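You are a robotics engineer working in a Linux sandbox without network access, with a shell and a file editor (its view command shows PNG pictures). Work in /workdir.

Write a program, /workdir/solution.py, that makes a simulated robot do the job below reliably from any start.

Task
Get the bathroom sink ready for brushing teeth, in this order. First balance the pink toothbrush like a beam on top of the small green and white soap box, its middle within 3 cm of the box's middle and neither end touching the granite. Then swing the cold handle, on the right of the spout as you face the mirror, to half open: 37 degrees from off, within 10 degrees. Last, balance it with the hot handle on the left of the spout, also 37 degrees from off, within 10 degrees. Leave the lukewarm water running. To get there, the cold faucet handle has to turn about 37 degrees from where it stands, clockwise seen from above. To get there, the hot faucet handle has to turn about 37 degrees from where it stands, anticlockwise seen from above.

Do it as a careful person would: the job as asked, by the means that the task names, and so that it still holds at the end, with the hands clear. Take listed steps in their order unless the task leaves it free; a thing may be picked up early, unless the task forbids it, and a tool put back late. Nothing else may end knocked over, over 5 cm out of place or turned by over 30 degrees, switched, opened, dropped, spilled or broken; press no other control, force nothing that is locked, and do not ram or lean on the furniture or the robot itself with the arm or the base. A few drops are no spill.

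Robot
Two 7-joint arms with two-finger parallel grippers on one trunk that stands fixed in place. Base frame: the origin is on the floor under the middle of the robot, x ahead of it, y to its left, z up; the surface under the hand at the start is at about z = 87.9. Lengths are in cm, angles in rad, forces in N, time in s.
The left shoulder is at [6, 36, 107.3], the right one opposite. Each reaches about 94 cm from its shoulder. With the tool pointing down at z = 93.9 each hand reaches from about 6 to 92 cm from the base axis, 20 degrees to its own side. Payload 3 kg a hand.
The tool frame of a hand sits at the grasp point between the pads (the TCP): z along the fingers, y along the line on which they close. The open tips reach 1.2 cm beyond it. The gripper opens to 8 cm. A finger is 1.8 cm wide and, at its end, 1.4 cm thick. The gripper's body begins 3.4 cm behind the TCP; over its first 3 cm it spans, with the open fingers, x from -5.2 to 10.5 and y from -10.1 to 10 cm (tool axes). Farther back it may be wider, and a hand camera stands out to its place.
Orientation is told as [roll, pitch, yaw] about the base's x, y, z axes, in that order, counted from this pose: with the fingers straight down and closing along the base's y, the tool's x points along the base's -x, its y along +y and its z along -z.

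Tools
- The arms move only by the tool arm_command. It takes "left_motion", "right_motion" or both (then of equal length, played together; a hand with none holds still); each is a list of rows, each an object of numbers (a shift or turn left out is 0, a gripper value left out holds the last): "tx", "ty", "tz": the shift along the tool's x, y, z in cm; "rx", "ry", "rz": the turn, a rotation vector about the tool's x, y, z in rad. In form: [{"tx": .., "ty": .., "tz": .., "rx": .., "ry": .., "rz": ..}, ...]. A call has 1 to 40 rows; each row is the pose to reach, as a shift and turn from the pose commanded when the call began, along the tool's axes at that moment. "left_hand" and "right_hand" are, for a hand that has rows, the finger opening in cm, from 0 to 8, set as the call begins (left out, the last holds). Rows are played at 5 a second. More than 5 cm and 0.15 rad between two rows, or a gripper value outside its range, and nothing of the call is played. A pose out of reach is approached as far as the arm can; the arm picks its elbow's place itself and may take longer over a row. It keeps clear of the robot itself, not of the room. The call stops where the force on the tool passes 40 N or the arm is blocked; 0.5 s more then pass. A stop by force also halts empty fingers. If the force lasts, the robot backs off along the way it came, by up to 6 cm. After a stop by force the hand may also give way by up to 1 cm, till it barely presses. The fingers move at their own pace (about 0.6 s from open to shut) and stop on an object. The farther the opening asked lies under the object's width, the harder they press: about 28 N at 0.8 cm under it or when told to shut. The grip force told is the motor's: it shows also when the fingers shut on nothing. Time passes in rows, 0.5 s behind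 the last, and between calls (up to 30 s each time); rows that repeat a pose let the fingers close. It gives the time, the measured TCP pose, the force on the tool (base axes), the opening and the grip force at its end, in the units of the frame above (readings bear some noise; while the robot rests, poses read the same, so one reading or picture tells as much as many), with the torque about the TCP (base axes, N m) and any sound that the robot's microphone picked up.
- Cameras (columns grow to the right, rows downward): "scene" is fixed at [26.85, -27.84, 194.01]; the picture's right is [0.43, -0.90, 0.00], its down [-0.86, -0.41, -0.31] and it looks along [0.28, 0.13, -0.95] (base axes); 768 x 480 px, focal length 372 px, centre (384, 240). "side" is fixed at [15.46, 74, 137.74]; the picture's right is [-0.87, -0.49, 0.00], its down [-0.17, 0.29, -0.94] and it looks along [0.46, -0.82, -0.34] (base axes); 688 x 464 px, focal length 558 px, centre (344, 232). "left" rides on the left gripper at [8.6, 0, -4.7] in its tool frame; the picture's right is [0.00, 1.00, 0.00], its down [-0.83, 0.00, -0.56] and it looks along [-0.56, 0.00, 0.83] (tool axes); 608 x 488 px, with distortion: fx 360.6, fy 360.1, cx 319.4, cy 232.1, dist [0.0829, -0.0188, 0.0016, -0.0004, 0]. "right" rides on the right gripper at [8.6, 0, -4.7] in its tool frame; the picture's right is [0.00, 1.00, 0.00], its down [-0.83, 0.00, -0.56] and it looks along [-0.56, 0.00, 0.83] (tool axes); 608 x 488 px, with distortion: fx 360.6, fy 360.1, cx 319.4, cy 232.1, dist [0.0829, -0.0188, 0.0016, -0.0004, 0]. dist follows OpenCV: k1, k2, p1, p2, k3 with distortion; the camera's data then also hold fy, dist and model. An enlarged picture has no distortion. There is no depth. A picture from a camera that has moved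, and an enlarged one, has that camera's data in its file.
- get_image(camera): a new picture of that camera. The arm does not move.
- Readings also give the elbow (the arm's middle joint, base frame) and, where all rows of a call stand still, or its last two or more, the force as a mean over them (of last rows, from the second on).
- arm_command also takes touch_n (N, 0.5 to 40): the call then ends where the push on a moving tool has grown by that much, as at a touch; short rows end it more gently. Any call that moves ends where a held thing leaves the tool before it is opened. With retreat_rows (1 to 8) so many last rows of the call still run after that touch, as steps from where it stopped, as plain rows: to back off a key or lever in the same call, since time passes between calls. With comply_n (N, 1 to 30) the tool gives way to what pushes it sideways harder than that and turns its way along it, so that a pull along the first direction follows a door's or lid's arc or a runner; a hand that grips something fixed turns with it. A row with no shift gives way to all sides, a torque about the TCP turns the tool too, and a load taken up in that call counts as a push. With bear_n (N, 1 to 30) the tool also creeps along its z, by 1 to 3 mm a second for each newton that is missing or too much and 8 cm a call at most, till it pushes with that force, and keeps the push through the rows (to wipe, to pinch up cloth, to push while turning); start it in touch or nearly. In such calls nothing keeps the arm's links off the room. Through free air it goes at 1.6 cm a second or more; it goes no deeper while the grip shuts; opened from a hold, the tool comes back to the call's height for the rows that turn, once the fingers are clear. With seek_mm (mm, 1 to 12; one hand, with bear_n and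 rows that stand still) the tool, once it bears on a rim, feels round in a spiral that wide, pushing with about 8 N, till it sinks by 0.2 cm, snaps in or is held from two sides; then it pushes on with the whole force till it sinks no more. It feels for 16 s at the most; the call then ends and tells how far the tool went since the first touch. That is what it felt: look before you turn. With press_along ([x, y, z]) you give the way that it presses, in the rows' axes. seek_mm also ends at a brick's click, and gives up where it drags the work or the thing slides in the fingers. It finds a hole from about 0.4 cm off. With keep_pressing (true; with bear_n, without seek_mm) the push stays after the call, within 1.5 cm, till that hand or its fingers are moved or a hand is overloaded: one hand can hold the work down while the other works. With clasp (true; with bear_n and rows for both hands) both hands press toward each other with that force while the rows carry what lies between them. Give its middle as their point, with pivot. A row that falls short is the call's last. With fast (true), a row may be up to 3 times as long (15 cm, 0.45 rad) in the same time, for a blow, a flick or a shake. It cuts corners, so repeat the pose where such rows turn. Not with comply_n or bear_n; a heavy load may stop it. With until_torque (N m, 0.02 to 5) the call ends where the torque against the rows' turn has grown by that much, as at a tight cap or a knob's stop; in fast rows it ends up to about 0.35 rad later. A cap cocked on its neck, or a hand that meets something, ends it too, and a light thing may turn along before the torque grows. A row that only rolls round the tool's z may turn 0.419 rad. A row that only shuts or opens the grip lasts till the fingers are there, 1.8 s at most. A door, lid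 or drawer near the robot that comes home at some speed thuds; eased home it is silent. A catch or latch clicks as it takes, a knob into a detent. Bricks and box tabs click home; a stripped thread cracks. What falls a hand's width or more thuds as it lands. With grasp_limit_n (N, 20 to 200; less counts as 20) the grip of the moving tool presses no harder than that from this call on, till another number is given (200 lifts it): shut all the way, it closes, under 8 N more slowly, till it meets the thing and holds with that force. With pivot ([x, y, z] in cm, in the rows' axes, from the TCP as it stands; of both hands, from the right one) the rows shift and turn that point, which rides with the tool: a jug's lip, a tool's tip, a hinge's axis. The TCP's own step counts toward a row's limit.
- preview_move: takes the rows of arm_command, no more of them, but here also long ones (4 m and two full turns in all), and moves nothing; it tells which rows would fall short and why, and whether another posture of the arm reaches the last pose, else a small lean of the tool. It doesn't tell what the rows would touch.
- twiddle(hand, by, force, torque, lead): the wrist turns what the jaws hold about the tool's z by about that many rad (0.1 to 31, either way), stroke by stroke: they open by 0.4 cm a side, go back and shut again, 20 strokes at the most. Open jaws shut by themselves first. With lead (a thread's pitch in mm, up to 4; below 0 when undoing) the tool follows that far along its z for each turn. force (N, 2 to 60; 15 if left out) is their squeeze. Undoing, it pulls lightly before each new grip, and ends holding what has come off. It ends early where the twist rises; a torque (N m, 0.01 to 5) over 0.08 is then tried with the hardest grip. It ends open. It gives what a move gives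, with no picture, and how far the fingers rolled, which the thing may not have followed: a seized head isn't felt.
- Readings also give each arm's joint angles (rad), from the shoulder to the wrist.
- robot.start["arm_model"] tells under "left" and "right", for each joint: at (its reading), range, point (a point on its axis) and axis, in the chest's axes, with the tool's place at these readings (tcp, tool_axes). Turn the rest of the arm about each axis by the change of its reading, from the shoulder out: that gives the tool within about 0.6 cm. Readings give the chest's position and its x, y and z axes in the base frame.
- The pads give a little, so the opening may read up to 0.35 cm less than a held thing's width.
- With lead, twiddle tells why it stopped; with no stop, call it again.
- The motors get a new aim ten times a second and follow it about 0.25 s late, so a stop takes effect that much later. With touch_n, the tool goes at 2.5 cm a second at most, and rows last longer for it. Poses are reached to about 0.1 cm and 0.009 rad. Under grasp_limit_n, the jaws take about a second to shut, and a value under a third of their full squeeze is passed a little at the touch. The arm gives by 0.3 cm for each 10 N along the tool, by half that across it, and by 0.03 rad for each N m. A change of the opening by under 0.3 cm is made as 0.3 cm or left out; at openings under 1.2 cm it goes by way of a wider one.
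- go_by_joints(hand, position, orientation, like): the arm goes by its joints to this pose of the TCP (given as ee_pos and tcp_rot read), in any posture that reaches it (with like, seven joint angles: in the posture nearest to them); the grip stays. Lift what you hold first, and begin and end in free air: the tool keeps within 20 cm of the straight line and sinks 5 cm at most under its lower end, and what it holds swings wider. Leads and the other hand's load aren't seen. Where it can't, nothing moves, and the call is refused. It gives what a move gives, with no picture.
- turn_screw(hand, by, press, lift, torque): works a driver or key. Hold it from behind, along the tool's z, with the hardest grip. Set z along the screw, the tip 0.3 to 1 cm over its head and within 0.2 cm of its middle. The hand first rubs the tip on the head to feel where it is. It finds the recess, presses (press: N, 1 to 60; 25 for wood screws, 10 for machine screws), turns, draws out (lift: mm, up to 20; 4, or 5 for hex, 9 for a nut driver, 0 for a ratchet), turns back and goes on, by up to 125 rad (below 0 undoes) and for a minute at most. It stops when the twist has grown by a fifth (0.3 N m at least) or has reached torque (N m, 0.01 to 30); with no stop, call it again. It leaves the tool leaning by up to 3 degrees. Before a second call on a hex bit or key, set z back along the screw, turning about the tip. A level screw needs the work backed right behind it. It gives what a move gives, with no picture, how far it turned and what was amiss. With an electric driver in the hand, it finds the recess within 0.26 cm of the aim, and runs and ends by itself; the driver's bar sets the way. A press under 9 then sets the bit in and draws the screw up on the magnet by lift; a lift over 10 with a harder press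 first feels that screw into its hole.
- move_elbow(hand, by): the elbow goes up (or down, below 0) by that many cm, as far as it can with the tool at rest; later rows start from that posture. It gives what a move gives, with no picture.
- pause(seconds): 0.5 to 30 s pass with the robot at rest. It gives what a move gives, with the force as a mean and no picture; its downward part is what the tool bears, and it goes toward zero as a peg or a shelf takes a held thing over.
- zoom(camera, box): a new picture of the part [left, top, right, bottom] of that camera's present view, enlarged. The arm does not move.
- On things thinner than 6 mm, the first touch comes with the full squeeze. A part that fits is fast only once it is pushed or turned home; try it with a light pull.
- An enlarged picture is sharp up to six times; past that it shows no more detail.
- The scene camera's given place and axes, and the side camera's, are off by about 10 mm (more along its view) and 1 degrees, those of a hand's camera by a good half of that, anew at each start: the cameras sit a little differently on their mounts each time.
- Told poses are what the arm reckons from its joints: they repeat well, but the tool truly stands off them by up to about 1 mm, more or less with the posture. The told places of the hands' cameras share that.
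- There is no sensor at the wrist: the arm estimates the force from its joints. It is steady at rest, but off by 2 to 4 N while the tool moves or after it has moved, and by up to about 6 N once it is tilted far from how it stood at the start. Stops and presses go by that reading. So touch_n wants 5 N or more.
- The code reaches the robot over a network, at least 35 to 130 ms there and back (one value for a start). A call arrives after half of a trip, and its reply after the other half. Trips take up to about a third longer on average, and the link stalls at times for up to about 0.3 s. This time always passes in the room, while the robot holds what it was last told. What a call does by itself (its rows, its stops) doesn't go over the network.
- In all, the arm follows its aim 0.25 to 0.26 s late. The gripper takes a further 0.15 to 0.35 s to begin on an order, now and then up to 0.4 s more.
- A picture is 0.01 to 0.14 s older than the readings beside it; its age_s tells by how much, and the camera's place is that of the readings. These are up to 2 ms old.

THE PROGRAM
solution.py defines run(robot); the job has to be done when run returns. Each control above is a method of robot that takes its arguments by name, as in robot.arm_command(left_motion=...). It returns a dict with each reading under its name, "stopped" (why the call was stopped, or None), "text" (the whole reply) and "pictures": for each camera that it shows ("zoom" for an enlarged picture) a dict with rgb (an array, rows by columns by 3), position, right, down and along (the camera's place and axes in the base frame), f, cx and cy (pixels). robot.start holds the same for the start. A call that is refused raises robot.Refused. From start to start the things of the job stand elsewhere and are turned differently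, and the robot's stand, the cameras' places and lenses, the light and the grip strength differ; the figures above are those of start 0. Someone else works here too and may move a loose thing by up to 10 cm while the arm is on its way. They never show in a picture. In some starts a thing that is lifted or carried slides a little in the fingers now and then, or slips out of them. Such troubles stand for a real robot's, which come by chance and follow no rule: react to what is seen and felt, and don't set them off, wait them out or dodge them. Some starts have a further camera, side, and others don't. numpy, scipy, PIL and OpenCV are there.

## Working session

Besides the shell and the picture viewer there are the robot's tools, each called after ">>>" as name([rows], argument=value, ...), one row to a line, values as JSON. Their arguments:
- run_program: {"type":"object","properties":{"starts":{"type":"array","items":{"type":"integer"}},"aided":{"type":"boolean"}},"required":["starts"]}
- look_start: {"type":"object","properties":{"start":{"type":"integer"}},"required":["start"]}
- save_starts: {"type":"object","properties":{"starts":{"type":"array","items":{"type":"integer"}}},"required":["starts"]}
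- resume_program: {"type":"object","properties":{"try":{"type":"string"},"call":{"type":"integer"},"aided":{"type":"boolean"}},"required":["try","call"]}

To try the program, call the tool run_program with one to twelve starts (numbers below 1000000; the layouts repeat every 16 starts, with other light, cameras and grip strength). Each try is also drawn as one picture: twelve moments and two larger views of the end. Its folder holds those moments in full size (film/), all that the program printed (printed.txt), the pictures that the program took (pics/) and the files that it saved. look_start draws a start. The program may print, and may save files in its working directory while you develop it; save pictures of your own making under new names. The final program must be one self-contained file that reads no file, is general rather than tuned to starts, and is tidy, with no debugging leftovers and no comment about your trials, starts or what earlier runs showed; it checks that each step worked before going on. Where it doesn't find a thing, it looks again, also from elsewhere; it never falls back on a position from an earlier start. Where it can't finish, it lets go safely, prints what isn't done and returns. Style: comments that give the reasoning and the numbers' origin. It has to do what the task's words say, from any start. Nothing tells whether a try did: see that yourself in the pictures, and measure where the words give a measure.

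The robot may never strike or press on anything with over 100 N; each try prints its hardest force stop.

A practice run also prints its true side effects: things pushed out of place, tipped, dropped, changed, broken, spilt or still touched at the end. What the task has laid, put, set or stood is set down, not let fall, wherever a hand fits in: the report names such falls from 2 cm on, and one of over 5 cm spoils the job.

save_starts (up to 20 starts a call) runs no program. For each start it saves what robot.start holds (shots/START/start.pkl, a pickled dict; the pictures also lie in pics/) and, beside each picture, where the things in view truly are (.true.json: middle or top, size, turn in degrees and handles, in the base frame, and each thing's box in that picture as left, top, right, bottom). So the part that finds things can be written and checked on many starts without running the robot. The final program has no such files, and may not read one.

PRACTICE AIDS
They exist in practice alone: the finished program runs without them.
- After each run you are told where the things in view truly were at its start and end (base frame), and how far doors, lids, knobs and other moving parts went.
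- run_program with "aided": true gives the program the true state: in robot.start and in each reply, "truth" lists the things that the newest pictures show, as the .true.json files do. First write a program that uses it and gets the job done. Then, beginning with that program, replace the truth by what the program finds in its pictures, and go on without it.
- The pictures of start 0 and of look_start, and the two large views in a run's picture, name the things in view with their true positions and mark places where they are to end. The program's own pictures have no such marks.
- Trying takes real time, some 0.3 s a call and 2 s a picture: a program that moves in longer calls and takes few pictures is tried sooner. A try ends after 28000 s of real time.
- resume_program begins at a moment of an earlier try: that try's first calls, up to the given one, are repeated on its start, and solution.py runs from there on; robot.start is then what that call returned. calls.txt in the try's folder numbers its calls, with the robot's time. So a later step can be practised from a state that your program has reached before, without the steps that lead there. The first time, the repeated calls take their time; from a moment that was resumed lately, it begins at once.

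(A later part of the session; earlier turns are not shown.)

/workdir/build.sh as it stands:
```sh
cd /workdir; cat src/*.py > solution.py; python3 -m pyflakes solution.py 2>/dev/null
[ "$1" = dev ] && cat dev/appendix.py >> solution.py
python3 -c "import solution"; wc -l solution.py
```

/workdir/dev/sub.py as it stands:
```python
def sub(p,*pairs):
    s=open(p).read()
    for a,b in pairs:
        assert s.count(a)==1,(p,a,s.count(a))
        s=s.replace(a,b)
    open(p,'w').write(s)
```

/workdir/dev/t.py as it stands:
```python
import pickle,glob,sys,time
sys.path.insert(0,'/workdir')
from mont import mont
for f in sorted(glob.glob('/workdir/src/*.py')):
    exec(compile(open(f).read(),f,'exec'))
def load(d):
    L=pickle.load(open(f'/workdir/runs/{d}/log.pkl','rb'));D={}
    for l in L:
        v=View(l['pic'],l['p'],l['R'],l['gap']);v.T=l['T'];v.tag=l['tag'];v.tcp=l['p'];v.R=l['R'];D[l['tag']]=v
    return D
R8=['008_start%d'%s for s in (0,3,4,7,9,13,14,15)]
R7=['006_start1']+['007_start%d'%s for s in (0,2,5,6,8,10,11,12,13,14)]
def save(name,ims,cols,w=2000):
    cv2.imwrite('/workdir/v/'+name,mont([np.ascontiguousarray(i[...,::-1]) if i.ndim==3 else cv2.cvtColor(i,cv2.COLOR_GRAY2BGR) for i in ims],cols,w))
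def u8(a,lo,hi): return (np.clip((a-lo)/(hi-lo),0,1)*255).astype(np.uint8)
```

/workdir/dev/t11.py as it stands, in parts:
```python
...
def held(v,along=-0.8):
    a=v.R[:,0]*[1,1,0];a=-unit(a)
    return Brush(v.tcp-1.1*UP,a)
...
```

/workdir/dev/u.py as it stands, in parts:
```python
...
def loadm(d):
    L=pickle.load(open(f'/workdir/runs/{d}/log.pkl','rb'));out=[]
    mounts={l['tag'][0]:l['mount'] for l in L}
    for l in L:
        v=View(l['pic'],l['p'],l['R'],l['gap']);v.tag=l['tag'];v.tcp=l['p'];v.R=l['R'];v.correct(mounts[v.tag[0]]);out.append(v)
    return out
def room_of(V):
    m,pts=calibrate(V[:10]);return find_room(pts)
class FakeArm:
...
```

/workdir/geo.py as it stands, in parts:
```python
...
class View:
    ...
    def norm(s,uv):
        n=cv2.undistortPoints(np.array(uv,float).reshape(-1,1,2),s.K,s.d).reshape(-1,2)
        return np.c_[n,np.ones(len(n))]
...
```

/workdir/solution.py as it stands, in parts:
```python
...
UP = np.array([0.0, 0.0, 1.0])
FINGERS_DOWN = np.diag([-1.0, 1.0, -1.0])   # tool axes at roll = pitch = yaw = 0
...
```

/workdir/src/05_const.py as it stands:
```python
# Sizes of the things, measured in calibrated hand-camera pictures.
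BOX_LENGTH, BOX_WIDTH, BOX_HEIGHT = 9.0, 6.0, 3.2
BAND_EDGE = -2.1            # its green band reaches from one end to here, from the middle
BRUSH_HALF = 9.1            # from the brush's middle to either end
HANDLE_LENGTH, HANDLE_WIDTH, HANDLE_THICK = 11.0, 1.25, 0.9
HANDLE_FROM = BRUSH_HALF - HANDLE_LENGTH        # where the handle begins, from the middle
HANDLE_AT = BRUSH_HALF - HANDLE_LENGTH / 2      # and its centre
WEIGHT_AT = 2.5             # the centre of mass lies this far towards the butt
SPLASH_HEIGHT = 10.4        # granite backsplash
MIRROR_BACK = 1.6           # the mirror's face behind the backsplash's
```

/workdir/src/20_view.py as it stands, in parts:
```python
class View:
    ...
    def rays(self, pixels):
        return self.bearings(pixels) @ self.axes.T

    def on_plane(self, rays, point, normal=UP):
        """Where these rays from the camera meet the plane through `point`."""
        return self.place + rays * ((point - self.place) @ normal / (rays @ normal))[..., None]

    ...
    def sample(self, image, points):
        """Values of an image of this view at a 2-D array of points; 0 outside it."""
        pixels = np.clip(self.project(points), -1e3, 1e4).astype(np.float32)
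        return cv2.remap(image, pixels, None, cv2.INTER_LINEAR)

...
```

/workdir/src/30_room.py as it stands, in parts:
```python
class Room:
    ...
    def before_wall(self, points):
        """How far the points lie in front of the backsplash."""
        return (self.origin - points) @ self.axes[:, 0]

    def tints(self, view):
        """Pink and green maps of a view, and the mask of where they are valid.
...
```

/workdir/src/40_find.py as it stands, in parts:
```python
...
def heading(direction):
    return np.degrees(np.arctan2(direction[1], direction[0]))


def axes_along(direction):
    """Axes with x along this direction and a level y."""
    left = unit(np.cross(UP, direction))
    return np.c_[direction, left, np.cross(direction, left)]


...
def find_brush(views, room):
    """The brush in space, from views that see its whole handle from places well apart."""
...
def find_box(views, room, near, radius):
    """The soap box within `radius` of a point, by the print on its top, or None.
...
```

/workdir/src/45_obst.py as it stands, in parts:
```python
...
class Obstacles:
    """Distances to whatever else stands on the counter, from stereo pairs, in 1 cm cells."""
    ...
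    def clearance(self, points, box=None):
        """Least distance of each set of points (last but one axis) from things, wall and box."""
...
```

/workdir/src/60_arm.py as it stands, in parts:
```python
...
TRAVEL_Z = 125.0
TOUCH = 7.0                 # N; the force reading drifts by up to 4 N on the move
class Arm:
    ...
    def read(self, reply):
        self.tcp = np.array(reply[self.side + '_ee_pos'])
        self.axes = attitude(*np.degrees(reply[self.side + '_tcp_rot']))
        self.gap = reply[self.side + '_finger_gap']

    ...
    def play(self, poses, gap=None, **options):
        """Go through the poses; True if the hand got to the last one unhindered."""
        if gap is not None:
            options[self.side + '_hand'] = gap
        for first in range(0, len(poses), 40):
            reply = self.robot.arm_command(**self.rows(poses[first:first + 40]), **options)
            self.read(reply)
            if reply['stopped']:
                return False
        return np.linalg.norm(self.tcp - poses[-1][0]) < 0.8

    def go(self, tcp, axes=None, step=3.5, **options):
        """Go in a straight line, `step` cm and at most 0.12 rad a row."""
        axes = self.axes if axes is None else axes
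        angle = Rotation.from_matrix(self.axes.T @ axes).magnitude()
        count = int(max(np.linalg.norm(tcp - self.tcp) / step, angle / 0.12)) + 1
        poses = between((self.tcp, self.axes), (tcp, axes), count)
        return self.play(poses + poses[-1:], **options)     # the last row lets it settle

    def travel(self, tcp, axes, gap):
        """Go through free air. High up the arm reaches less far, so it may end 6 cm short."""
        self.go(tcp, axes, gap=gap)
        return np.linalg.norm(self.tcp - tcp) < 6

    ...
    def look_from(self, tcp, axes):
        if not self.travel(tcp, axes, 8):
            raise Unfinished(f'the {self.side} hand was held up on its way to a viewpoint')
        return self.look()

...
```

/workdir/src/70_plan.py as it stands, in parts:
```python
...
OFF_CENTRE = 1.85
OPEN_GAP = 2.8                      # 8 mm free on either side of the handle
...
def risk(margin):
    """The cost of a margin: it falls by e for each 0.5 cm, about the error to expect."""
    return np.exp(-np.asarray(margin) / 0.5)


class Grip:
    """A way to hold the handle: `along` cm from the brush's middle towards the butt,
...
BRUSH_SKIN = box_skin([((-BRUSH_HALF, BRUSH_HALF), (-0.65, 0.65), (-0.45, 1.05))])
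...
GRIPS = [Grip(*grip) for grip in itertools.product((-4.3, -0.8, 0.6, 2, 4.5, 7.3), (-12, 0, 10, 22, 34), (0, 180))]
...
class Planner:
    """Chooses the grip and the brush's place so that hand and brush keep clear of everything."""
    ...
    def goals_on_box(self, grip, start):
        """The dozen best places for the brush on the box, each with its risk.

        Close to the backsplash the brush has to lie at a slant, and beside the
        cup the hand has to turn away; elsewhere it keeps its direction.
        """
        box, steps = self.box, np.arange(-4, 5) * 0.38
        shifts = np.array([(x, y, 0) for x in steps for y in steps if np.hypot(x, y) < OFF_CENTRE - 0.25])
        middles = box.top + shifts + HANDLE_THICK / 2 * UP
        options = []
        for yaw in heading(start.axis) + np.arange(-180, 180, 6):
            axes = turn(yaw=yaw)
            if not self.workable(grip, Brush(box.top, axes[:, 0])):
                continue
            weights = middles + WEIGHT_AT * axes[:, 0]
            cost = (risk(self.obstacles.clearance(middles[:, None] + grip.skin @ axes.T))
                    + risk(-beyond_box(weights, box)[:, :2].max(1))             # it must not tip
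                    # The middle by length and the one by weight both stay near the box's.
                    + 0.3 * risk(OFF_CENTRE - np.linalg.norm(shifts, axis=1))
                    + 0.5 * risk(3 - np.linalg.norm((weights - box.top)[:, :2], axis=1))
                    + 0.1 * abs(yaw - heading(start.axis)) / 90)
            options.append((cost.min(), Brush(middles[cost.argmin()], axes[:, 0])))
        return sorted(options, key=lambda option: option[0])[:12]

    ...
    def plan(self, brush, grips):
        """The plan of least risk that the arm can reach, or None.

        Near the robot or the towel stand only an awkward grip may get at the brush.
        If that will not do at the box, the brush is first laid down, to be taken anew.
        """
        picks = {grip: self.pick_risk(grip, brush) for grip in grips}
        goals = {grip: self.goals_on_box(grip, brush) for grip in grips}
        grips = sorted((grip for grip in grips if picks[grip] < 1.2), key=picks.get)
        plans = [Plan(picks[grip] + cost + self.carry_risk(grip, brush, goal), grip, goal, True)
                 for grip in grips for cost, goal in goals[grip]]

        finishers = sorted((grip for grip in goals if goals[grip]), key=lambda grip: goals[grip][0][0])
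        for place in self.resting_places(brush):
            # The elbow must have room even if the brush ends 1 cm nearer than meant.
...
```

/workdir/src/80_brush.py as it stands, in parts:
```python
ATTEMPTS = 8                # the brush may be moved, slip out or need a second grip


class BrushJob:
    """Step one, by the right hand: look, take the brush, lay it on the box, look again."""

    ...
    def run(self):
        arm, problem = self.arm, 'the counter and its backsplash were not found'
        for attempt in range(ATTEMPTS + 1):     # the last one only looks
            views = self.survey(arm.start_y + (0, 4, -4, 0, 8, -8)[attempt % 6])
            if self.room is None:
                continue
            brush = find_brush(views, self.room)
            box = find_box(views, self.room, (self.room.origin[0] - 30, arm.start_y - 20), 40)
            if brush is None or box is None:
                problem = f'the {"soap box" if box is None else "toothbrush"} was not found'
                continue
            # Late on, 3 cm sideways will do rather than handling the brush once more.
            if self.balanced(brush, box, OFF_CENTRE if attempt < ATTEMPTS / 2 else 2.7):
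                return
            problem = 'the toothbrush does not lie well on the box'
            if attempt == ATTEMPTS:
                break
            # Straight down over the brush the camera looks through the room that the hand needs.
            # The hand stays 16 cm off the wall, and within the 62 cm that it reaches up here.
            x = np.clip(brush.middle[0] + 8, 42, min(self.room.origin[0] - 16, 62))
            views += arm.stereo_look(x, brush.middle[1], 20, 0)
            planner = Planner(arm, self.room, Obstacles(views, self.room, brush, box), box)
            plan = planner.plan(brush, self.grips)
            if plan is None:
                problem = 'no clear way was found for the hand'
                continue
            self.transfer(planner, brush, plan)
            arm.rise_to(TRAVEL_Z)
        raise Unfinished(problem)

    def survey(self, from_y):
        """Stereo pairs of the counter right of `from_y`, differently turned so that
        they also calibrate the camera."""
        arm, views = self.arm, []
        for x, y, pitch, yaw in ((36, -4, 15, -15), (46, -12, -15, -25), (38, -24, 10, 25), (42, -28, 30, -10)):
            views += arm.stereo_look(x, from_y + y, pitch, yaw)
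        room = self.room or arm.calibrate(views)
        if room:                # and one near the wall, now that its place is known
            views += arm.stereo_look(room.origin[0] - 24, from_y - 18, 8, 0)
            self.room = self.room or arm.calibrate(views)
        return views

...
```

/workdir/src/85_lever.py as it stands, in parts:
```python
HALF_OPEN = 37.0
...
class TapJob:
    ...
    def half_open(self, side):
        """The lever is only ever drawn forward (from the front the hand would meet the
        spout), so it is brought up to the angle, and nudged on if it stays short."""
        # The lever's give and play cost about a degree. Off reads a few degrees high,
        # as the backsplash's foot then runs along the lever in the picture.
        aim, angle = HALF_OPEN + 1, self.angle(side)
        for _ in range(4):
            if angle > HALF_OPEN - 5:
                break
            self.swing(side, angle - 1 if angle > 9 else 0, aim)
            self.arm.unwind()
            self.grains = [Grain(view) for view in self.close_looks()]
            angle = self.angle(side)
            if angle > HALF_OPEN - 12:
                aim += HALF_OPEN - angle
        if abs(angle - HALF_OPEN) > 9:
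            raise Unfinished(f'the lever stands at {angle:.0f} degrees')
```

>>> run_program(starts=[1,4,10])

```text
start 1: the program ran to its end; ended at 156 s after 102 calls; force stops 0; side effects: none; picture: runs/019_start1/film.png
truly, at the start (base frame, cm): pink toothbrush middle [44.5, -35.9, 88.6], turned 180.0 degrees; bar soap box middle [58.9, -34.6, 89.5], turned 98.0 degrees; cold faucet handle middle [72.7, 21.2, 94.4], turned to 0.0 degrees (shut 0.0, open 75.0); hot faucet handle middle [72.7, 34.0, 94.4], turned to 0.0 degrees (shut 0.0, open 75.0); bathroom spray trigger middle [59.4, 56.7, 108.7], turned to -0.0 degrees (shut 0.0, open 22.0); lilac soap pump middle [73.4, 2.9, 104.4], slid to -0.0 (shut 0.0, open 1.3); tall plastic cup middle [66.5, -7.6, 96.3], turned -125.0 degrees; blue soap pump middle [69.8, 12.1, 107.2], slid to -0.0 (shut 0.0, open 1.3); glass spray trigger middle [71.2, 61.4, 111.5], turned to -0.0 degrees (shut 0.0, open 22.0); lilac soap bottle middle [74.0, 2.4, 94.7], turned -130.0 degrees; bathroom spray middle [61.3, 60.0, 100.9], turned -30.0 degrees; sink drain lift rod middle [75.9, 27.6, 95.1], slid to -0.0 (shut 0.0, open 2.4); blue soap bottle middle [70.2, 11.5, 96.1], turned -145.0 degrees; wipes tub middle [50.8, 67.7, 98.4], turned -80.0 degrees; glass spray middle [72.4, 65.0, 102.3], turned -20.0 degrees; orange washcloth middle [38.5, -12.3, 89.0], its own corners [[47.5, -2.1, 88.2], [45.9, -1.8, 88.7], [45.9, -1.5, 89.3], [47.6, -3.7, 89.7]], 27% lying open
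truly, at the end (base frame, cm): pink toothbrush middle [57.5, -34.7, 91.8], turned 177.0 degrees; bar soap box middle [58.9, -34.6, 89.5], turned 98.0 degrees; cold faucet handle middle [72.7, 21.2, 94.4], turned to 0.0 degrees (shut 0.0, open 75.0); hot faucet handle middle [72.7, 34.0, 94.4], turned to 0.0 degrees (shut 0.0, open 75.0); bathroom spray trigger middle [59.4, 56.7, 108.7], turned to -0.0 degrees (shut 0.0, open 22.0); orange washcloth middle [38.5, -12.3, 89.0], its own corners [[47.5, -2.1, 88.2], [45.9, -1.8, 88.7], [45.9, -1.5, 89.3], [47.6, -3.7, 89.7]], 27% lying open; wipes tub middle [50.8, 67.7, 98.4], turned -80.0 degrees; mini hair clip middle [55.0, -9.4, 88.4], turned -170.0 degrees; mini hair clip jaw middle [55.0, -9.0, 88.4], turned to -0.0 degrees (shut 0.0, open 55.0); bathroom spray middle [61.3, 60.0, 100.9], turned -30.0 degrees; mini hair clip jaw middle [51.5, -4.2, 88.4], turned to -0.0 degrees (shut 0.0, open 55.0); mini hair clip middle [51.9, -4.4, 88.4], turned -110.0 degrees; glass spray trigger middle [71.2, 61.4, 111.5], turned to -0.0 degrees (shut 0.0, open 22.0)
truly, parts that move: cold faucet handle turns from 0 (shut) to 75 (open) degrees: 0 at the start, 0 to 0 on the way, 0 at the end; hot faucet handle turns from 0 (shut) to 75 (open) degrees: 0 at the start, 0 to 0 on the way, 0 at the end; bathroom spray trigger turns from 0 (shut) to 22 (open) degrees: -0 at the start, -0 to -0 on the way, -0 at the end; lilac soap pump slides from 0 (shut) to 13 (open) mm: -0 at the start, -0 to -0 on the way, -0 at the end; blue soap pump slides from 0 (shut) to 13 (open) mm: -0 at the start, -0 to -0 on the way, -0 at the end; glass spray trigger turns from 0 (shut) to 22 (open) degrees: -0 at the start, -0 to -0 on the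 way, -0 at the end; sink drain lift rod slides from 0 (shut) to 24 (open) mm: -0 at the start, -0 to -0 on the way, -0 at the end; mini hair clip jaw turns from 0 (shut) to 55 (open) degrees: -0 at the start, -0 to -0 on the way, -0 at the end
misplace by 4 (63.5, -9)
[10] find_brush Brush[ 44.4  -35.99  88.34] h-0.1 p0.0
[10] find_box Box[ 58.73 -34.77  91.09] 96
[12] plan 0.13 Grip2.0 z[ 0.  0. -1.] cam-1 Brush[ 57.59 -34.77  91.54] h-0.1 p-0.0 True
[14] pick Brush[ 44.44 -35.96  88.34] h-0.1 p0.0
dropped at [ 63.61 -34.65  92.64]
[24] find_brush Brush[ 62.62 -34.63  91.1 ] h-2.0 p-18.3
[24] find_box Box[ 58.73 -34.77  91.09] 96
[26] plan 0.14 Grip2.0 z[ 0.21  0.   -0.98] cam-1 Brush[ 57.59 -34.77  91.54] h-2.0 p-0.0 True
[28] pick Brush[ 62.51 -34.6   91.1 ] h-1.9 p-18.3
[29] box_match 0.96
[39] find_brush Brush[ 57.46 -34.76  91.54] h-2.6 p-0.0
[39] find_box Box[ 58.73 -34.77  91.09] 96
elbow out [np.float64(48.61), np.float64(36.11)]

start 4: the program ran to its end; ended at 168 s after 104 calls; force stops 0; side effects: none; picture: runs/019_start4/film.png
truly, at the start (base frame, cm): pink toothbrush middle [42.8, -34.6, 88.6], turned 180.0 degrees; bar soap box middle [62.4, -35.5, 89.5], turned -172.0 degrees; cold faucet handle middle [77.7, 16.2, 94.4], turned to 0.0 degrees (shut 0.0, open 75.0); hot faucet handle middle [77.7, 28.9, 94.4], turned to 0.0 degrees (shut 0.0, open 75.0); bathroom spray trigger middle [64.4, 51.7, 108.7], turned to -0.0 degrees (shut 0.0, open 22.0); mini hair clip jaw middle [56.5, -9.3, 88.4], turned to -0.0 degrees (shut 0.0, open 55.0); orange washcloth middle [43.5, -17.3, 89.0], its own corners [[52.5, -7.1, 88.2], [50.9, -6.8, 88.7], [50.9, -6.5, 89.3], [52.6, -8.7, 89.7]], 27% lying open; mini hair clip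 middle [56.9, -9.4, 88.4], turned -110.0 degrees; mini hair clip jaw middle [60.0, -14.0, 88.4], turned to -0.0 degrees (shut 0.0, open 55.0); mini hair clip middle [60.0, -14.4, 88.4], turned -170.0 degrees; tall plastic cup middle [71.5, -12.6, 96.3], turned -125.0 degrees; lilac soap pump middle [78.4, -2.1, 104.4], slid to -0.0 (shut 0.0, open 1.3); blue soap pump middle [74.7, 7.1, 107.2], slid to -0.0 (shut 0.0, open 1.3); bathroom spray middle [66.3, 55.0, 100.9], turned -30.0 degrees; wipes tub middle [55.8, 62.7, 98.4], turned -80.0 degrees; lilac soap bottle middle [79.0, -2.6, 94.7], turned -130.0 degrees
truly, at the end (base frame, cm): pink toothbrush middle [61.6, -35.6, 91.8], turned 180.0 degrees; bar soap box middle [62.4, -35.5, 89.5], turned -172.0 degrees; cold faucet handle middle [77.7, 16.2, 94.4], turned to 0.0 degrees (shut 0.0, open 75.0); hot faucet handle middle [77.7, 28.9, 94.4], turned to 0.0 degrees (shut 0.0, open 75.0); bathroom spray trigger middle [64.4, 51.7, 108.7], turned to -0.0 degrees (shut 0.0, open 22.0); orange washcloth middle [43.5, -17.3, 89.0], its own corners [[52.5, -7.1, 88.2], [50.9, -6.8, 88.7], [50.9, -6.5, 89.3], [52.6, -8.7, 89.7]], 27% lying open; wipes tub lid middle [55.7, 62.7, 109.4], turned to -0.0 degrees (shut 0.0, open 120.0); wipes tub middle [55.8, 62.7, 98.4], turned -80.0 degrees
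truly, parts that move: cold faucet handle turns from 0 (shut) to 75 (open) degrees: 0 at the start, 0 to 0 on the way, 0 at the end; hot faucet handle turns from 0 (shut) to 75 (open) degrees: 0 at the start, 0 to 0 on the way, 0 at the end; bathroom spray trigger turns from 0 (shut) to 22 (open) degrees: -0 at the start, -0 to -0 on the way, -0 at the end; mini hair clip jaw turns from 0 (shut) to 55 (open) degrees: -0 at the start, -0 to -0 on the way, -0 at the end; mini hair clip jaw turns from 0 (shut) to 55 (open) degrees: -0 at the start, -0 to -0 on the way, -0 at the end; lilac soap pump slides from 0 (shut) to 13 (open) mm: -0 at the start, -0 to -0 on the way, -0 at the end; blue soap pump slides from 0 (shut) to 13 (open) mm: -0 at the start, -0 to -0 on the way, -0 at the end; glass spray trigger turns from 0 (shut) to 22 (open) degrees: -0 at the start, -0 to -0 on the way, -0 at the end
misplace by 4.5 (50.8, -13)
[10] find_brush Brush[ 42.77 -34.78  88.37] h-0.2 p-0.0
[10] find_box Box[ 62.29 -35.66  91.12] 186
[12] plan 0.09 Grip2.0 z[ 0.  0. -1.] cam-1 Brush[ 61.53 -35.66  91.57] h-0.2 p-0.0 True
[14] pick Brush[ 42.66 -34.7   88.37] h-0.1 p-0.0
dropped at [ 68.01 -35.75  92.71]
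[24] find_brush Brush[ 66.21 -35.81  91.57] h-0.3 p-0.0
[24] find_box Box[ 62.29 -35.66  91.12] 186
[26] plan 0.08 Grip2.0 z[ 0.  0. -1.] cam-1 Brush[ 61.53 -35.66  91.57] h-0.3 p-0.0 True
[28] pick Brush[ 66.12 -35.74  91.57] h-0.3 p-0.0
[29] box_match 0.77
[39] find_brush Brush[ 61.64 -35.71  91.57] h-0.5 p0.0
[39] find_box Box[ 62.29 -35.66  91.12] 186
elbow out [np.float64(49.71), np.float64(36.4)]

start 10: the program ran to its end; ended at 207 s after 134 calls; force stops 0; side effects: none; picture: runs/019_start10/film.png
truly, at the start (base frame, cm): pink toothbrush middle [46.6, -42.4, 88.6], turned 180.0 degrees; bar soap box middle [66.0, -33.6, 89.5], turned 28.0 degrees; cold faucet handle middle [77.7, 16.2, 94.4], turned to 0.0 degrees (shut 0.0, open 75.0); hot faucet handle middle [77.7, 28.9, 94.4], turned to 0.0 degrees (shut 0.0, open 75.0); tall plastic cup middle [71.5, -12.6, 96.3], turned -125.0 degrees; bathroom spray trigger middle [64.4, 51.7, 108.7], turned to -0.0 degrees (shut 0.0, open 22.0); mini hair clip middle [60.0, -14.4, 88.4], turned -170.0 degrees; mini hair clip jaw middle [60.0, -14.0, 88.4], turned to -0.0 degrees (shut 0.0, open 55.0); lilac soap pump middle [78.4, -2.1, 104.4], slid to -0.0 (shut 0.0, open 1.3); mini hair clip middle [56.9, -9.4, 88.4], turned -110.0 degrees; mini hair clip jaw middle [56.5, -9.3, 88.4], turned to -0.0 degrees (shut 0.0, open 55.0); wipes tub lid middle [55.7, 62.7, 109.4], turned to -0.0 degrees (shut 0.0, open 120.0); orange washcloth middle [43.5, -17.3, 89.0], its own corners [[52.5, -7.1, 88.2], [50.9, -6.8, 88.7], [50.9, -6.5, 89.3], [52.6, -8.7, 89.7]], 27% lying open; lilac soap bottle middle [79.0, -2.6, 94.7], turned -130.0 degrees; blue soap pump middle [74.7, 7.1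, 107.2], slid to -0.0 (shut 0.0, open 1.3); bathroom spray middle [66.3, 55.0, 100.9], turned -30.0 degrees
truly, at the end (base frame, cm): pink toothbrush middle [65.3, -32.7, 91.8], turned 144.0 degrees; bar soap box middle [66.0, -33.6, 89.5], turned 28.0 degrees; cold faucet handle middle [77.7, 16.2, 94.4], turned to 0.0 degrees (shut 0.0, open 75.0); hot faucet handle middle [77.7, 28.9, 94.4], turned to 0.0 degrees (shut 0.0, open 75.0); bathroom spray trigger middle [64.4, 51.7, 108.7], turned to -0.0 degrees (shut 0.0, open 22.0); wipes tub lid middle [55.7, 62.7, 109.4], turned to -0.0 degrees (shut 0.0, open 120.0); paper towel roll middle [63.4, -61.4, 102.3], turned 180.0 degrees; orange washcloth middle [43.5, -17.3, 89.0], its own corners [[52.5, -7.1, 88.2], [50.9, -6.8, 88.7], [50.9, -6.5, 89.3], [52.6, -8.7, 89.7]], 27% lying open; wipes tub middle [55.8, 62.7, 98.4], turned -80.0 degrees
truly, parts that move: cold faucet handle turns from 0 (shut) to 75 (open) degrees: 0 at the start, 0 to 0 on the way, 0 at the end; hot faucet handle turns from 0 (shut) to 75 (open) degrees: 0 at the start, 0 to 0 on the way, 0 at the end; bathroom spray trigger turns from 0 (shut) to 22 (open) degrees: -0 at the start, -0 to -0 on the way, -0 at the end; mini hair clip jaw turns from 0 (shut) to 55 (open) degrees: -0 at the start, -0 to -0 on the way, -0 at the end; lilac soap pump slides from 0 (shut) to 13 (open) mm: -0 at the start, -0 to -0 on the way, -0 at the end; mini hair clip jaw turns from 0 (shut) to 55 (open) degrees: -0 at the start, -0 to -0 on the way, -0 at the end; wipes tub lid turns from 0 (shut) to 120 (open) degrees: -0 at the start, -0 to -0 on the way, -0 at the end; blue soap pump slides from 0 (shut) to 13 (open) mm: -0 at the start,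 -0 to -0 on the way, -0 at the end
misplace by 7 (63.4, -24)
[10] find_brush Brush[ 46.66 -42.37  88.28] h-0.0 p-0.0
[10] find_box Box[ 65.96 -33.47  91.03] 30
[12] plan 0.09 Grip2.0 z[ 0.  0. -1.] cam-1 Brush[ 65.2  -33.47  91.48] h-0.0 p-0.0 True
[13] pick None
[23] find_brush Brush[ 48.14 -34.56  88.28] h1.3 p-0.0
[23] find_box Box[ 65.96 -33.47  91.03] 30
[25] plan 0.10 Grip2.0 z[ 0.  0. -1.] cam-1 Brush[ 65.2  -33.47  91.48] h1.3 p0.0 True
[27] pick Brush[ 48.08 -34.57  88.28] h1.4 p-0.0
  hindered right [ 65.1  -33.64  93.66] for [ 74.2  -33.26  93.73] {} stopped in row 9 (right hand): the held thing left the tool; the commanded pose is now the measured one
dropped at [ 65.11 -33.62  93.17]
[37] find_brush Brush[ 58.61 -36.04  88.28] h-35.3 p0.0
[37] find_box Box[ 65.96 -33.47  91.03] 30
[39] plan 0.62 Grip-4.3 z[ 0.  0. -1.] cam-1 Brush[ 65.2  -32.71  91.48] h-35.3 p-0.0 True
[41] pick Brush[ 58.56 -36.09  88.28] h-35.3 p0.0
[42] box_match 0.96
[52] find_brush Brush[ 65.33 -32.6   91.48] h-35.6 p0.0
[52] find_box Box[ 65.96 -33.47  91.03] 30
elbow out [np.float64(49.31), np.float64(36.4)]
```

```bash
cd /workdir; cat dev/t17.py | head -40; python3 - <<'E'
exec(open('dev/sub.py').read())
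sub('src/05_const.py',("WEIGHT_AT = 2.5             # the centre of mass lies this far towards the butt","WEIGHT_AT = 0.55            # the brush's balance point, measured over an edge"))
sub('src/70_plan.py',('''                    # The middle by length and the one by weight both stay near the box's.
                    + 0.3 * risk(OFF_CENTRE - np.linalg.norm(shifts, axis=1))
                    + 0.5 * risk(3 - np.linalg.norm((weights - box.top)[:, :2], axis=1))
''','''                    + 0.5 * risk(OFF_CENTRE - np.linalg.norm(shifts, axis=1))   # a miss here can be mended
'''))
E
cat > dev/t22.py <<'E'
exec(open('/workdir/dev/u.py').read())
from multiprocessing import Pool
np.set_printoptions(precision=2,suppress=True)
D=['018_start0','019_start1','016_start2','011_start3','019_start4','018_start5','010_start6','016_start7','009_start8','017_start9','019_start10','015_start11','012_start28','018_start13','017_start14','011_start15']
def job(d):
    cv2.setNumThreads(1)
    f=f'/workdir/dev/cache_{d}.pkl'
    if os.path.exists(f): room,brush,box,ob=pickle.load(open(f,'rb'))
    else:
        V=loadm(d);room=room_of(V);n=12 if V[11].tcp[2]>120 and V[10].tcp[2]>120 and V[11].tag[0]=='r' else 10
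        brush=find_brush(V[:10],room);box=find_box(V[:10],room,(room.origin[0]-30,brush.middle[1]),40)
        ob=Obstacles(V[:n],room,brush,box);pickle.dump((room,brush,box,ob),open(f,'wb'))
    P=Planner(FakeArm(),room,ob,box);p=P.plan(brush,GRIPS);g=p.grip
    cl=ob.clearance(p.goal.middle+g.skin@axes_along(p.goal.axis).T)
    return f'{d} cost {p.cost:.2f} along {g.tcp[0]} pitch {np.degrees(np.arcsin(g.axes[0,2])):.0f} yaw {heading(p.goal.axis):.0f} shift {np.linalg.norm((p.goal.middle-box.top)[:2]):.2f} clear {cl:.2f} wall-box {room.before_wall(box.top):.1f} {p.on_box}'
with Pool(2) as p: print('\n'.join(p.map(job,D)))
E
time python3 dev/t22.py
```

```text
exec(open('/workdir/dev/u.py').read())
import multiprocessing as mp
def one(s):
    d=('010_start%d' if s in (0,1,2,4,5,6,7) else '011_start%d')%s
    V=loadm(d);room=room_of(V);vs=V[:10]
    brush=find_brush(vs,room);box=find_box(vs,room,(room.origin[0]-30,-45),40)
    ob=Obstacles(vs,room,brush,box);pl=Planner(FakeArm(),room,ob,box)
    out=[]
    for r,a in [(0,0)]+[(9.5,a) for a in range(0,360,45)]+[(6,a) for a in (270,315)]:
        b=brush._replace(middle=brush.middle+r*turn(yaw=a)[:,0])
        if r and ob.clearance(b.middle+BRUSH_SKIN@brush_axes(b).T,box)<1: out.append('   -   ');continue
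        t=time.time();p=pl.plan(b,GRIPS);t=time.time()-t
        out.append('None   ' if p is None else '%.2f%s(%.0f,%.0f)'%(p.cost,'' if p.on_box else 'H',p.grip.tcp[0],-np.degrees(np.arcsin(p.grip.axes[0,2]))))
    return '%2d %.0fs '%(s,t)+' '.join(out)
if __name__=='__main__':
    with mp.Pool(os.cpu_count()) as P:
        for l in P.imap(one,[0,1,2,3,4,5,6,7,9,10,11,12,13,14,15]): print(l,flush=True)multiprocessing.pool.RemoteTraceback: 
"""
Traceback (most recent call last):
  File "/workdir/dev/t22.py", line 10, in job
    V=loadm(d);room=room_of(V);n=12 if V[11].tcp[2]>120 and V[10].tcp[2]>120 and V[11].tag[0]=='r' else 10
  File "<string>", line 15, in loadm
FileNotFoundError: [Errno 2] No such file or directory: '/workdir/runs/009_start8/log.pkl'
"""

The above exception was the direct cause of the following exception:

Traceback (most recent call last):
  File "/workdir/dev/t22.py", line 16, in <module>
    with Pool(2) as p: print('\n'.join(p.map(job,D)))
                                       ~~~~~^^^^^^^
FileNotFoundError: [Errno 2] No such file or directory: '/workdir/runs/009_start8/log.pkl'

real	2m17.357s
user	4m12.144s
sys	0m1.049s
```

```bash
cd /workdir; sed -i "s/'009_start8',//" dev/t22.py; time python3 dev/t22.py
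```

```text
018_start0 cost 0.65 along -0.8 pitch 12 yaw 42 shift 1.52 clear 0.60 wall-box 6.6 True
019_start1 cost 0.02 along 0.6 pitch 0 yaw -0 shift 0.00 clear 8.21 wall-box 19.1 True
016_start2 cost 0.05 along 0.6 pitch 0 yaw -0 shift 0.00 clear 2.22 wall-box 11.3 True
011_start3 cost 0.16 along -0.8 pitch 12 yaw -42 shift 0.38 clear 1.40 wall-box 8.6 True
019_start4 cost 0.03 along 0.6 pitch 0 yaw -0 shift 0.00 clear 7.29 wall-box 20.6 True
018_start5 cost 0.48 along -0.8 pitch 0 yaw -36 shift 1.52 clear 1.01 wall-box 7.3 True
010_start6 cost 0.33 along -0.8 pitch -10 yaw -24 shift 1.14 clear 0.98 wall-box 8.4 True
016_start7 cost 0.06 along 0.6 pitch -10 yaw -1 shift 0.38 clear 1.89 wall-box 10.6 True
017_start9 cost 0.09 along 0.6 pitch 0 yaw 0 shift 0.00 clear 6.89 wall-box 16.0 True
019_start10 cost 0.02 along 0.6 pitch 0 yaw -0 shift 0.00 clear 5.44 wall-box 17.0 True
015_start11 cost 0.10 along -0.8 pitch 0 yaw 48 shift 0.00 clear 3.26 wall-box 12.4 True
012_start28 cost 0.73 along -0.8 pitch 12 yaw -42 shift 1.52 clear 0.58 wall-box 6.5 True
018_start13 cost 0.09 along -0.8 pitch 12 yaw 36 shift 0.00 clear 2.84 wall-box 10.6 True
017_start14 cost 0.11 along -0.8 pitch 0 yaw 36 shift 0.38 clear 2.12 wall-box 9.6 True
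011_start15 cost 0.02 along 0.6 pitch 0 yaw 0 shift 0.00 clear 3.87 wall-box 13.0 True
real	0m44.948s
user	1m23.507s
sys	0m2.820s
```

```bash
cd /workdir; sh build.sh; awk 'length>108{print FILENAME":"FNR": "length": "$0}' src/*.py; grep -n -i -E "trial|start [0-9]|earlier|run [0-9]|layout|debug|print\(" solution.py
```

```text
1083 solution.py
src/40_find.py:123: 109:         inside = np.minimum(np.minimum(u - along[0], along[1] - u), np.minimum(v - across[0], across[1] - v))
src/40_find.py:168: 117:     beside_brush = (view.on_plane(view.rays(pixels), held.middle + 0.5 * UP) - held.middle) @ np.cross(UP, held.axis)
src/60_arm.py:118: 112:     return [(start[0] + (end[0] - start[0]) * share, start[1] @ Rotation.from_rotvec(twist * share).as_matrix())
src/70_plan.py:56: 115: GRIPS = [Grip(*grip) for grip in itertools.product((-4.3, -0.8, 0.6, 2, 4.5, 7.3), (-12, 0, 10, 22, 34), (0, 180))]
src/70_plan.py:114: 110:             if self.obstacles.clearance(place.middle + BRUSH_SKIN @ axes_along(place.axis).T, self.box) > 2.5:
src/80_brush.py:46: 112:         for x, y, pitch, yaw in ((36, -4, 15, -15), (46, -12, -15, -25), (38, -24, 10, 25), (42, -28, 30, -10)):
src/80_brush.py:90: 111:         if not (arm.travel(np.r_[tcp[:2], TRAVEL_Z], axes, OPEN_GAP) and arm.go(tcp, axes, touch_n=TOUCH + 3)):
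src/80_brush.py:115: 112:         if view.sample(self.room.tints(view)[0], brush.middle + along[None, :, None] * brush.axis).mean() < 0.5:
src/85_lever.py:45: 115:         return [self.arm.look_from(self.tap.origin + self.tap.axes @ [-9, y, height], self.tap.axes @ FINGERS_DOWN)
1081:        print(f'Not done: {", ".join(to_do)} ({problem}).')
```

```bash
cd /workdir; python3 - <<'E'
exec(open('dev/sub.py').read())
def head(p,title):
    s=open(p).read()
    open(p,'w').write(f'# ---- {title} ----\n\n'+s)
sub('src/40_find.py',
('''        inside = np.minimum(np.minimum(u - along[0], along[1] - u), np.minimum(v - across[0], across[1] - v))
''','''        inside = np.min([u - along[0], along[1] - u, v - across[0], across[1] - v], 0)
'''),
('''    beside_brush = (view.on_plane(view.rays(pixels), held.middle + 0.5 * UP) - held.middle) @ np.cross(UP, held.axis)
    counts''','''    at_brush = view.on_plane(view.rays(pixels), held.middle + 0.5 * UP)
    beside_brush = (at_brush - held.middle) @ np.cross(UP, held.axis)
    counts'''))
sub('src/60_arm.py',
('''    return [(start[0] + (end[0] - start[0]) * share, start[1] @ Rotation.from_rotvec(twist * share).as_matrix())
            for share''','''    return [(start[0] + (end[0] - start[0]) * share,
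             start[1] @ Rotation.from_rotvec(twist * share).as_matrix())
            for share'''),
('''        for first in range(0, len(poses), 40):
''','''        for first in range(0, len(poses), 40):      # a call takes 40 rows
'''),
('''        """Go in a straight line, `step` cm and at most 0.12 rad a row."""''','''        """Go in a straight line, `step` cm and at most 0.12 rad a row (5 and 0.15 are allowed)."""'''))
sub('src/70_plan.py',
('''GRIPS = [Grip(*grip) for grip in itertools.product((-4.3, -0.8, 0.6, 2, 4.5, 7.3), (-12, 0, 10, 22, 34), (0, 180))]
''','''GRIPS = [Grip(along, pitch, yaw) for along in (-4.3, -0.8, 0.6, 2, 4.5, 7.3)
         for pitch in (-12, 0, 10, 22, 34) for yaw in (0, 180)]
'''),
('''            if self.obstacles.clearance(place.middle + BRUSH_SKIN @ axes_along(place.axis).T, self.box) > 2.5:
''','''            skin = place.middle + BRUSH_SKIN @ axes_along(place.axis).T
            if self.obstacles.clearance(skin, self.box) > 2.5:      # room for a finger
'''),
('''        If that will not do at the box, the brush is first laid down, to be taken anew.
''','''        If that will not do at the box, the brush is first laid down, to be taken anew.
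        A risk of 1 stands for a graze; nothing much worse is considered.
'''))
sub('src/80_brush.py',
('''        for x, y, pitch, yaw in ((36, -4, 15, -15), (46, -12, -15, -25), (38, -24, 10, 25), (42, -28, 30, -10)):
''','''        for x, y, pitch, yaw in SURVEY:
'''),
('''ATTEMPTS = 8                # the brush may be moved, slip out or need a second grip
''','''ATTEMPTS = 8                # the brush may be moved, slip out or need a second grip
# Viewpoints (x, y from the hand's first place, pitch, yaw) that together show the counter
# within the right hand's reach. They are differently turned so as to calibrate the camera.
SURVEY = (36, -4, 15, -15), (46, -12, -15, -25), (38, -24, 10, 25), (42, -28, 30, -10)
'''),
('''        """Stereo pairs of the counter right of `from_y`, differently turned so that
        they also calibrate the camera."""
''','''        """Stereo pairs of the counter right of `from_y`."""
'''),
('''            views = self.survey(arm.start_y + (0, 4, -4, 0, 8, -8)[attempt % 6])
''','''            views = self.survey(arm.start_y + (0, 4, -4, 0, 8, -8)[attempt % 6])    # from elsewhere
'''),
('''        if not (arm.travel(np.r_[tcp[:2], TRAVEL_Z], axes, OPEN_GAP) and arm.go(tcp, axes, touch_n=TOUCH + 3)):
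''','''        if not (arm.travel(np.r_[tcp[:2], TRAVEL_Z], axes, OPEN_GAP)
                and arm.go(tcp, axes, touch_n=TOUCH + 3)):
'''),
('''        if view.sample(self.room.tints(view)[0], brush.middle + along[None, :, None] * brush.axis).mean() < 0.5:
''','''        pink = view.sample(self.room.tints(view)[0], brush.middle + along[None, :, None] * brush.axis)
        if pink.mean() < 0.5:
'''))
sub('src/85_lever.py',
('''        return [self.arm.look_from(self.tap.origin + self.tap.axes @ [-9, y, height], self.tap.axes @ FINGERS_DOWN)
                for y in (-6, 6)]
''','''        origin, axes = self.tap.origin, self.tap.axes
        return [self.arm.look_from(origin + axes @ [-9, y, height], axes @ FINGERS_DOWN) for y in (-6, 6)]
'''),
('''        if abs(angle - HALF_OPEN) > 9:
''','''        if abs(angle - HALF_OPEN) > 9:      # the task's 10, less a degree for the reading
'''))
head('src/20_view.py','Cameras')
head('src/30_room.py','The counter and the things on it')
head('src/50_tap.py','The tap')
head('src/60_arm.py','Moving')
head('src/70_plan.py','Step one: the toothbrush')
head('src/85_lever.py','Steps two and three: the levers')
E
sh build.sh; awk 'length>108{print FILENAME":"FNR": "length": "$0}' src/*.py; sed -n 1,30p solution.py; python3 -m pycodestyle --max-line-length=110 solution.py 2>&1 | head
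```

```text
1104 solution.py
"""Balance the toothbrush on the soap box, then set both tap levers half open.

The right hand does the toothbrush, the left hand the levers. Every position
comes from the hand cameras. Lengths are in cm, angles in degrees unless a
name says otherwise, and positions are in the robot's base frame.
"""
import itertools
from collections import namedtuple
from contextlib import suppress

import cv2
import numpy as np
from scipy import ndimage
from scipy.optimize import least_squares, minimize
from scipy.spatial.transform import Rotation

# Sizes of the things, measured in calibrated hand-camera pictures.
BOX_LENGTH, BOX_WIDTH, BOX_HEIGHT = 9.0, 6.0, 3.2
BAND_EDGE = -2.1            # its green band reaches from one end to here, from the middle
BRUSH_HALF = 9.1            # from the brush's middle to either end
HANDLE_LENGTH, HANDLE_WIDTH, HANDLE_THICK = 11.0, 1.25, 0.9
HANDLE_FROM = BRUSH_HALF - HANDLE_LENGTH        # where the handle begins, from the middle
HANDLE_AT = BRUSH_HALF - HANDLE_LENGTH / 2      # and its centre
WEIGHT_AT = 0.55            # the brush's balance point, measured over an edge
SPLASH_HEIGHT = 10.4        # granite backsplash
MIRROR_BACK = 1.6           # the mirror's face behind the backsplash's

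UP = np.array([0.0, 0.0, 1.0])
FINGERS_DOWN = np.diag([-1.0, 1.0, -1.0])   # tool axes at roll = pitch = yaw = 0
CAMERA_ON_HAND = np.array([8.6, 0, -4.7])   # tool frame, from the data sheet
python3.13: No module named pycodestyle
```

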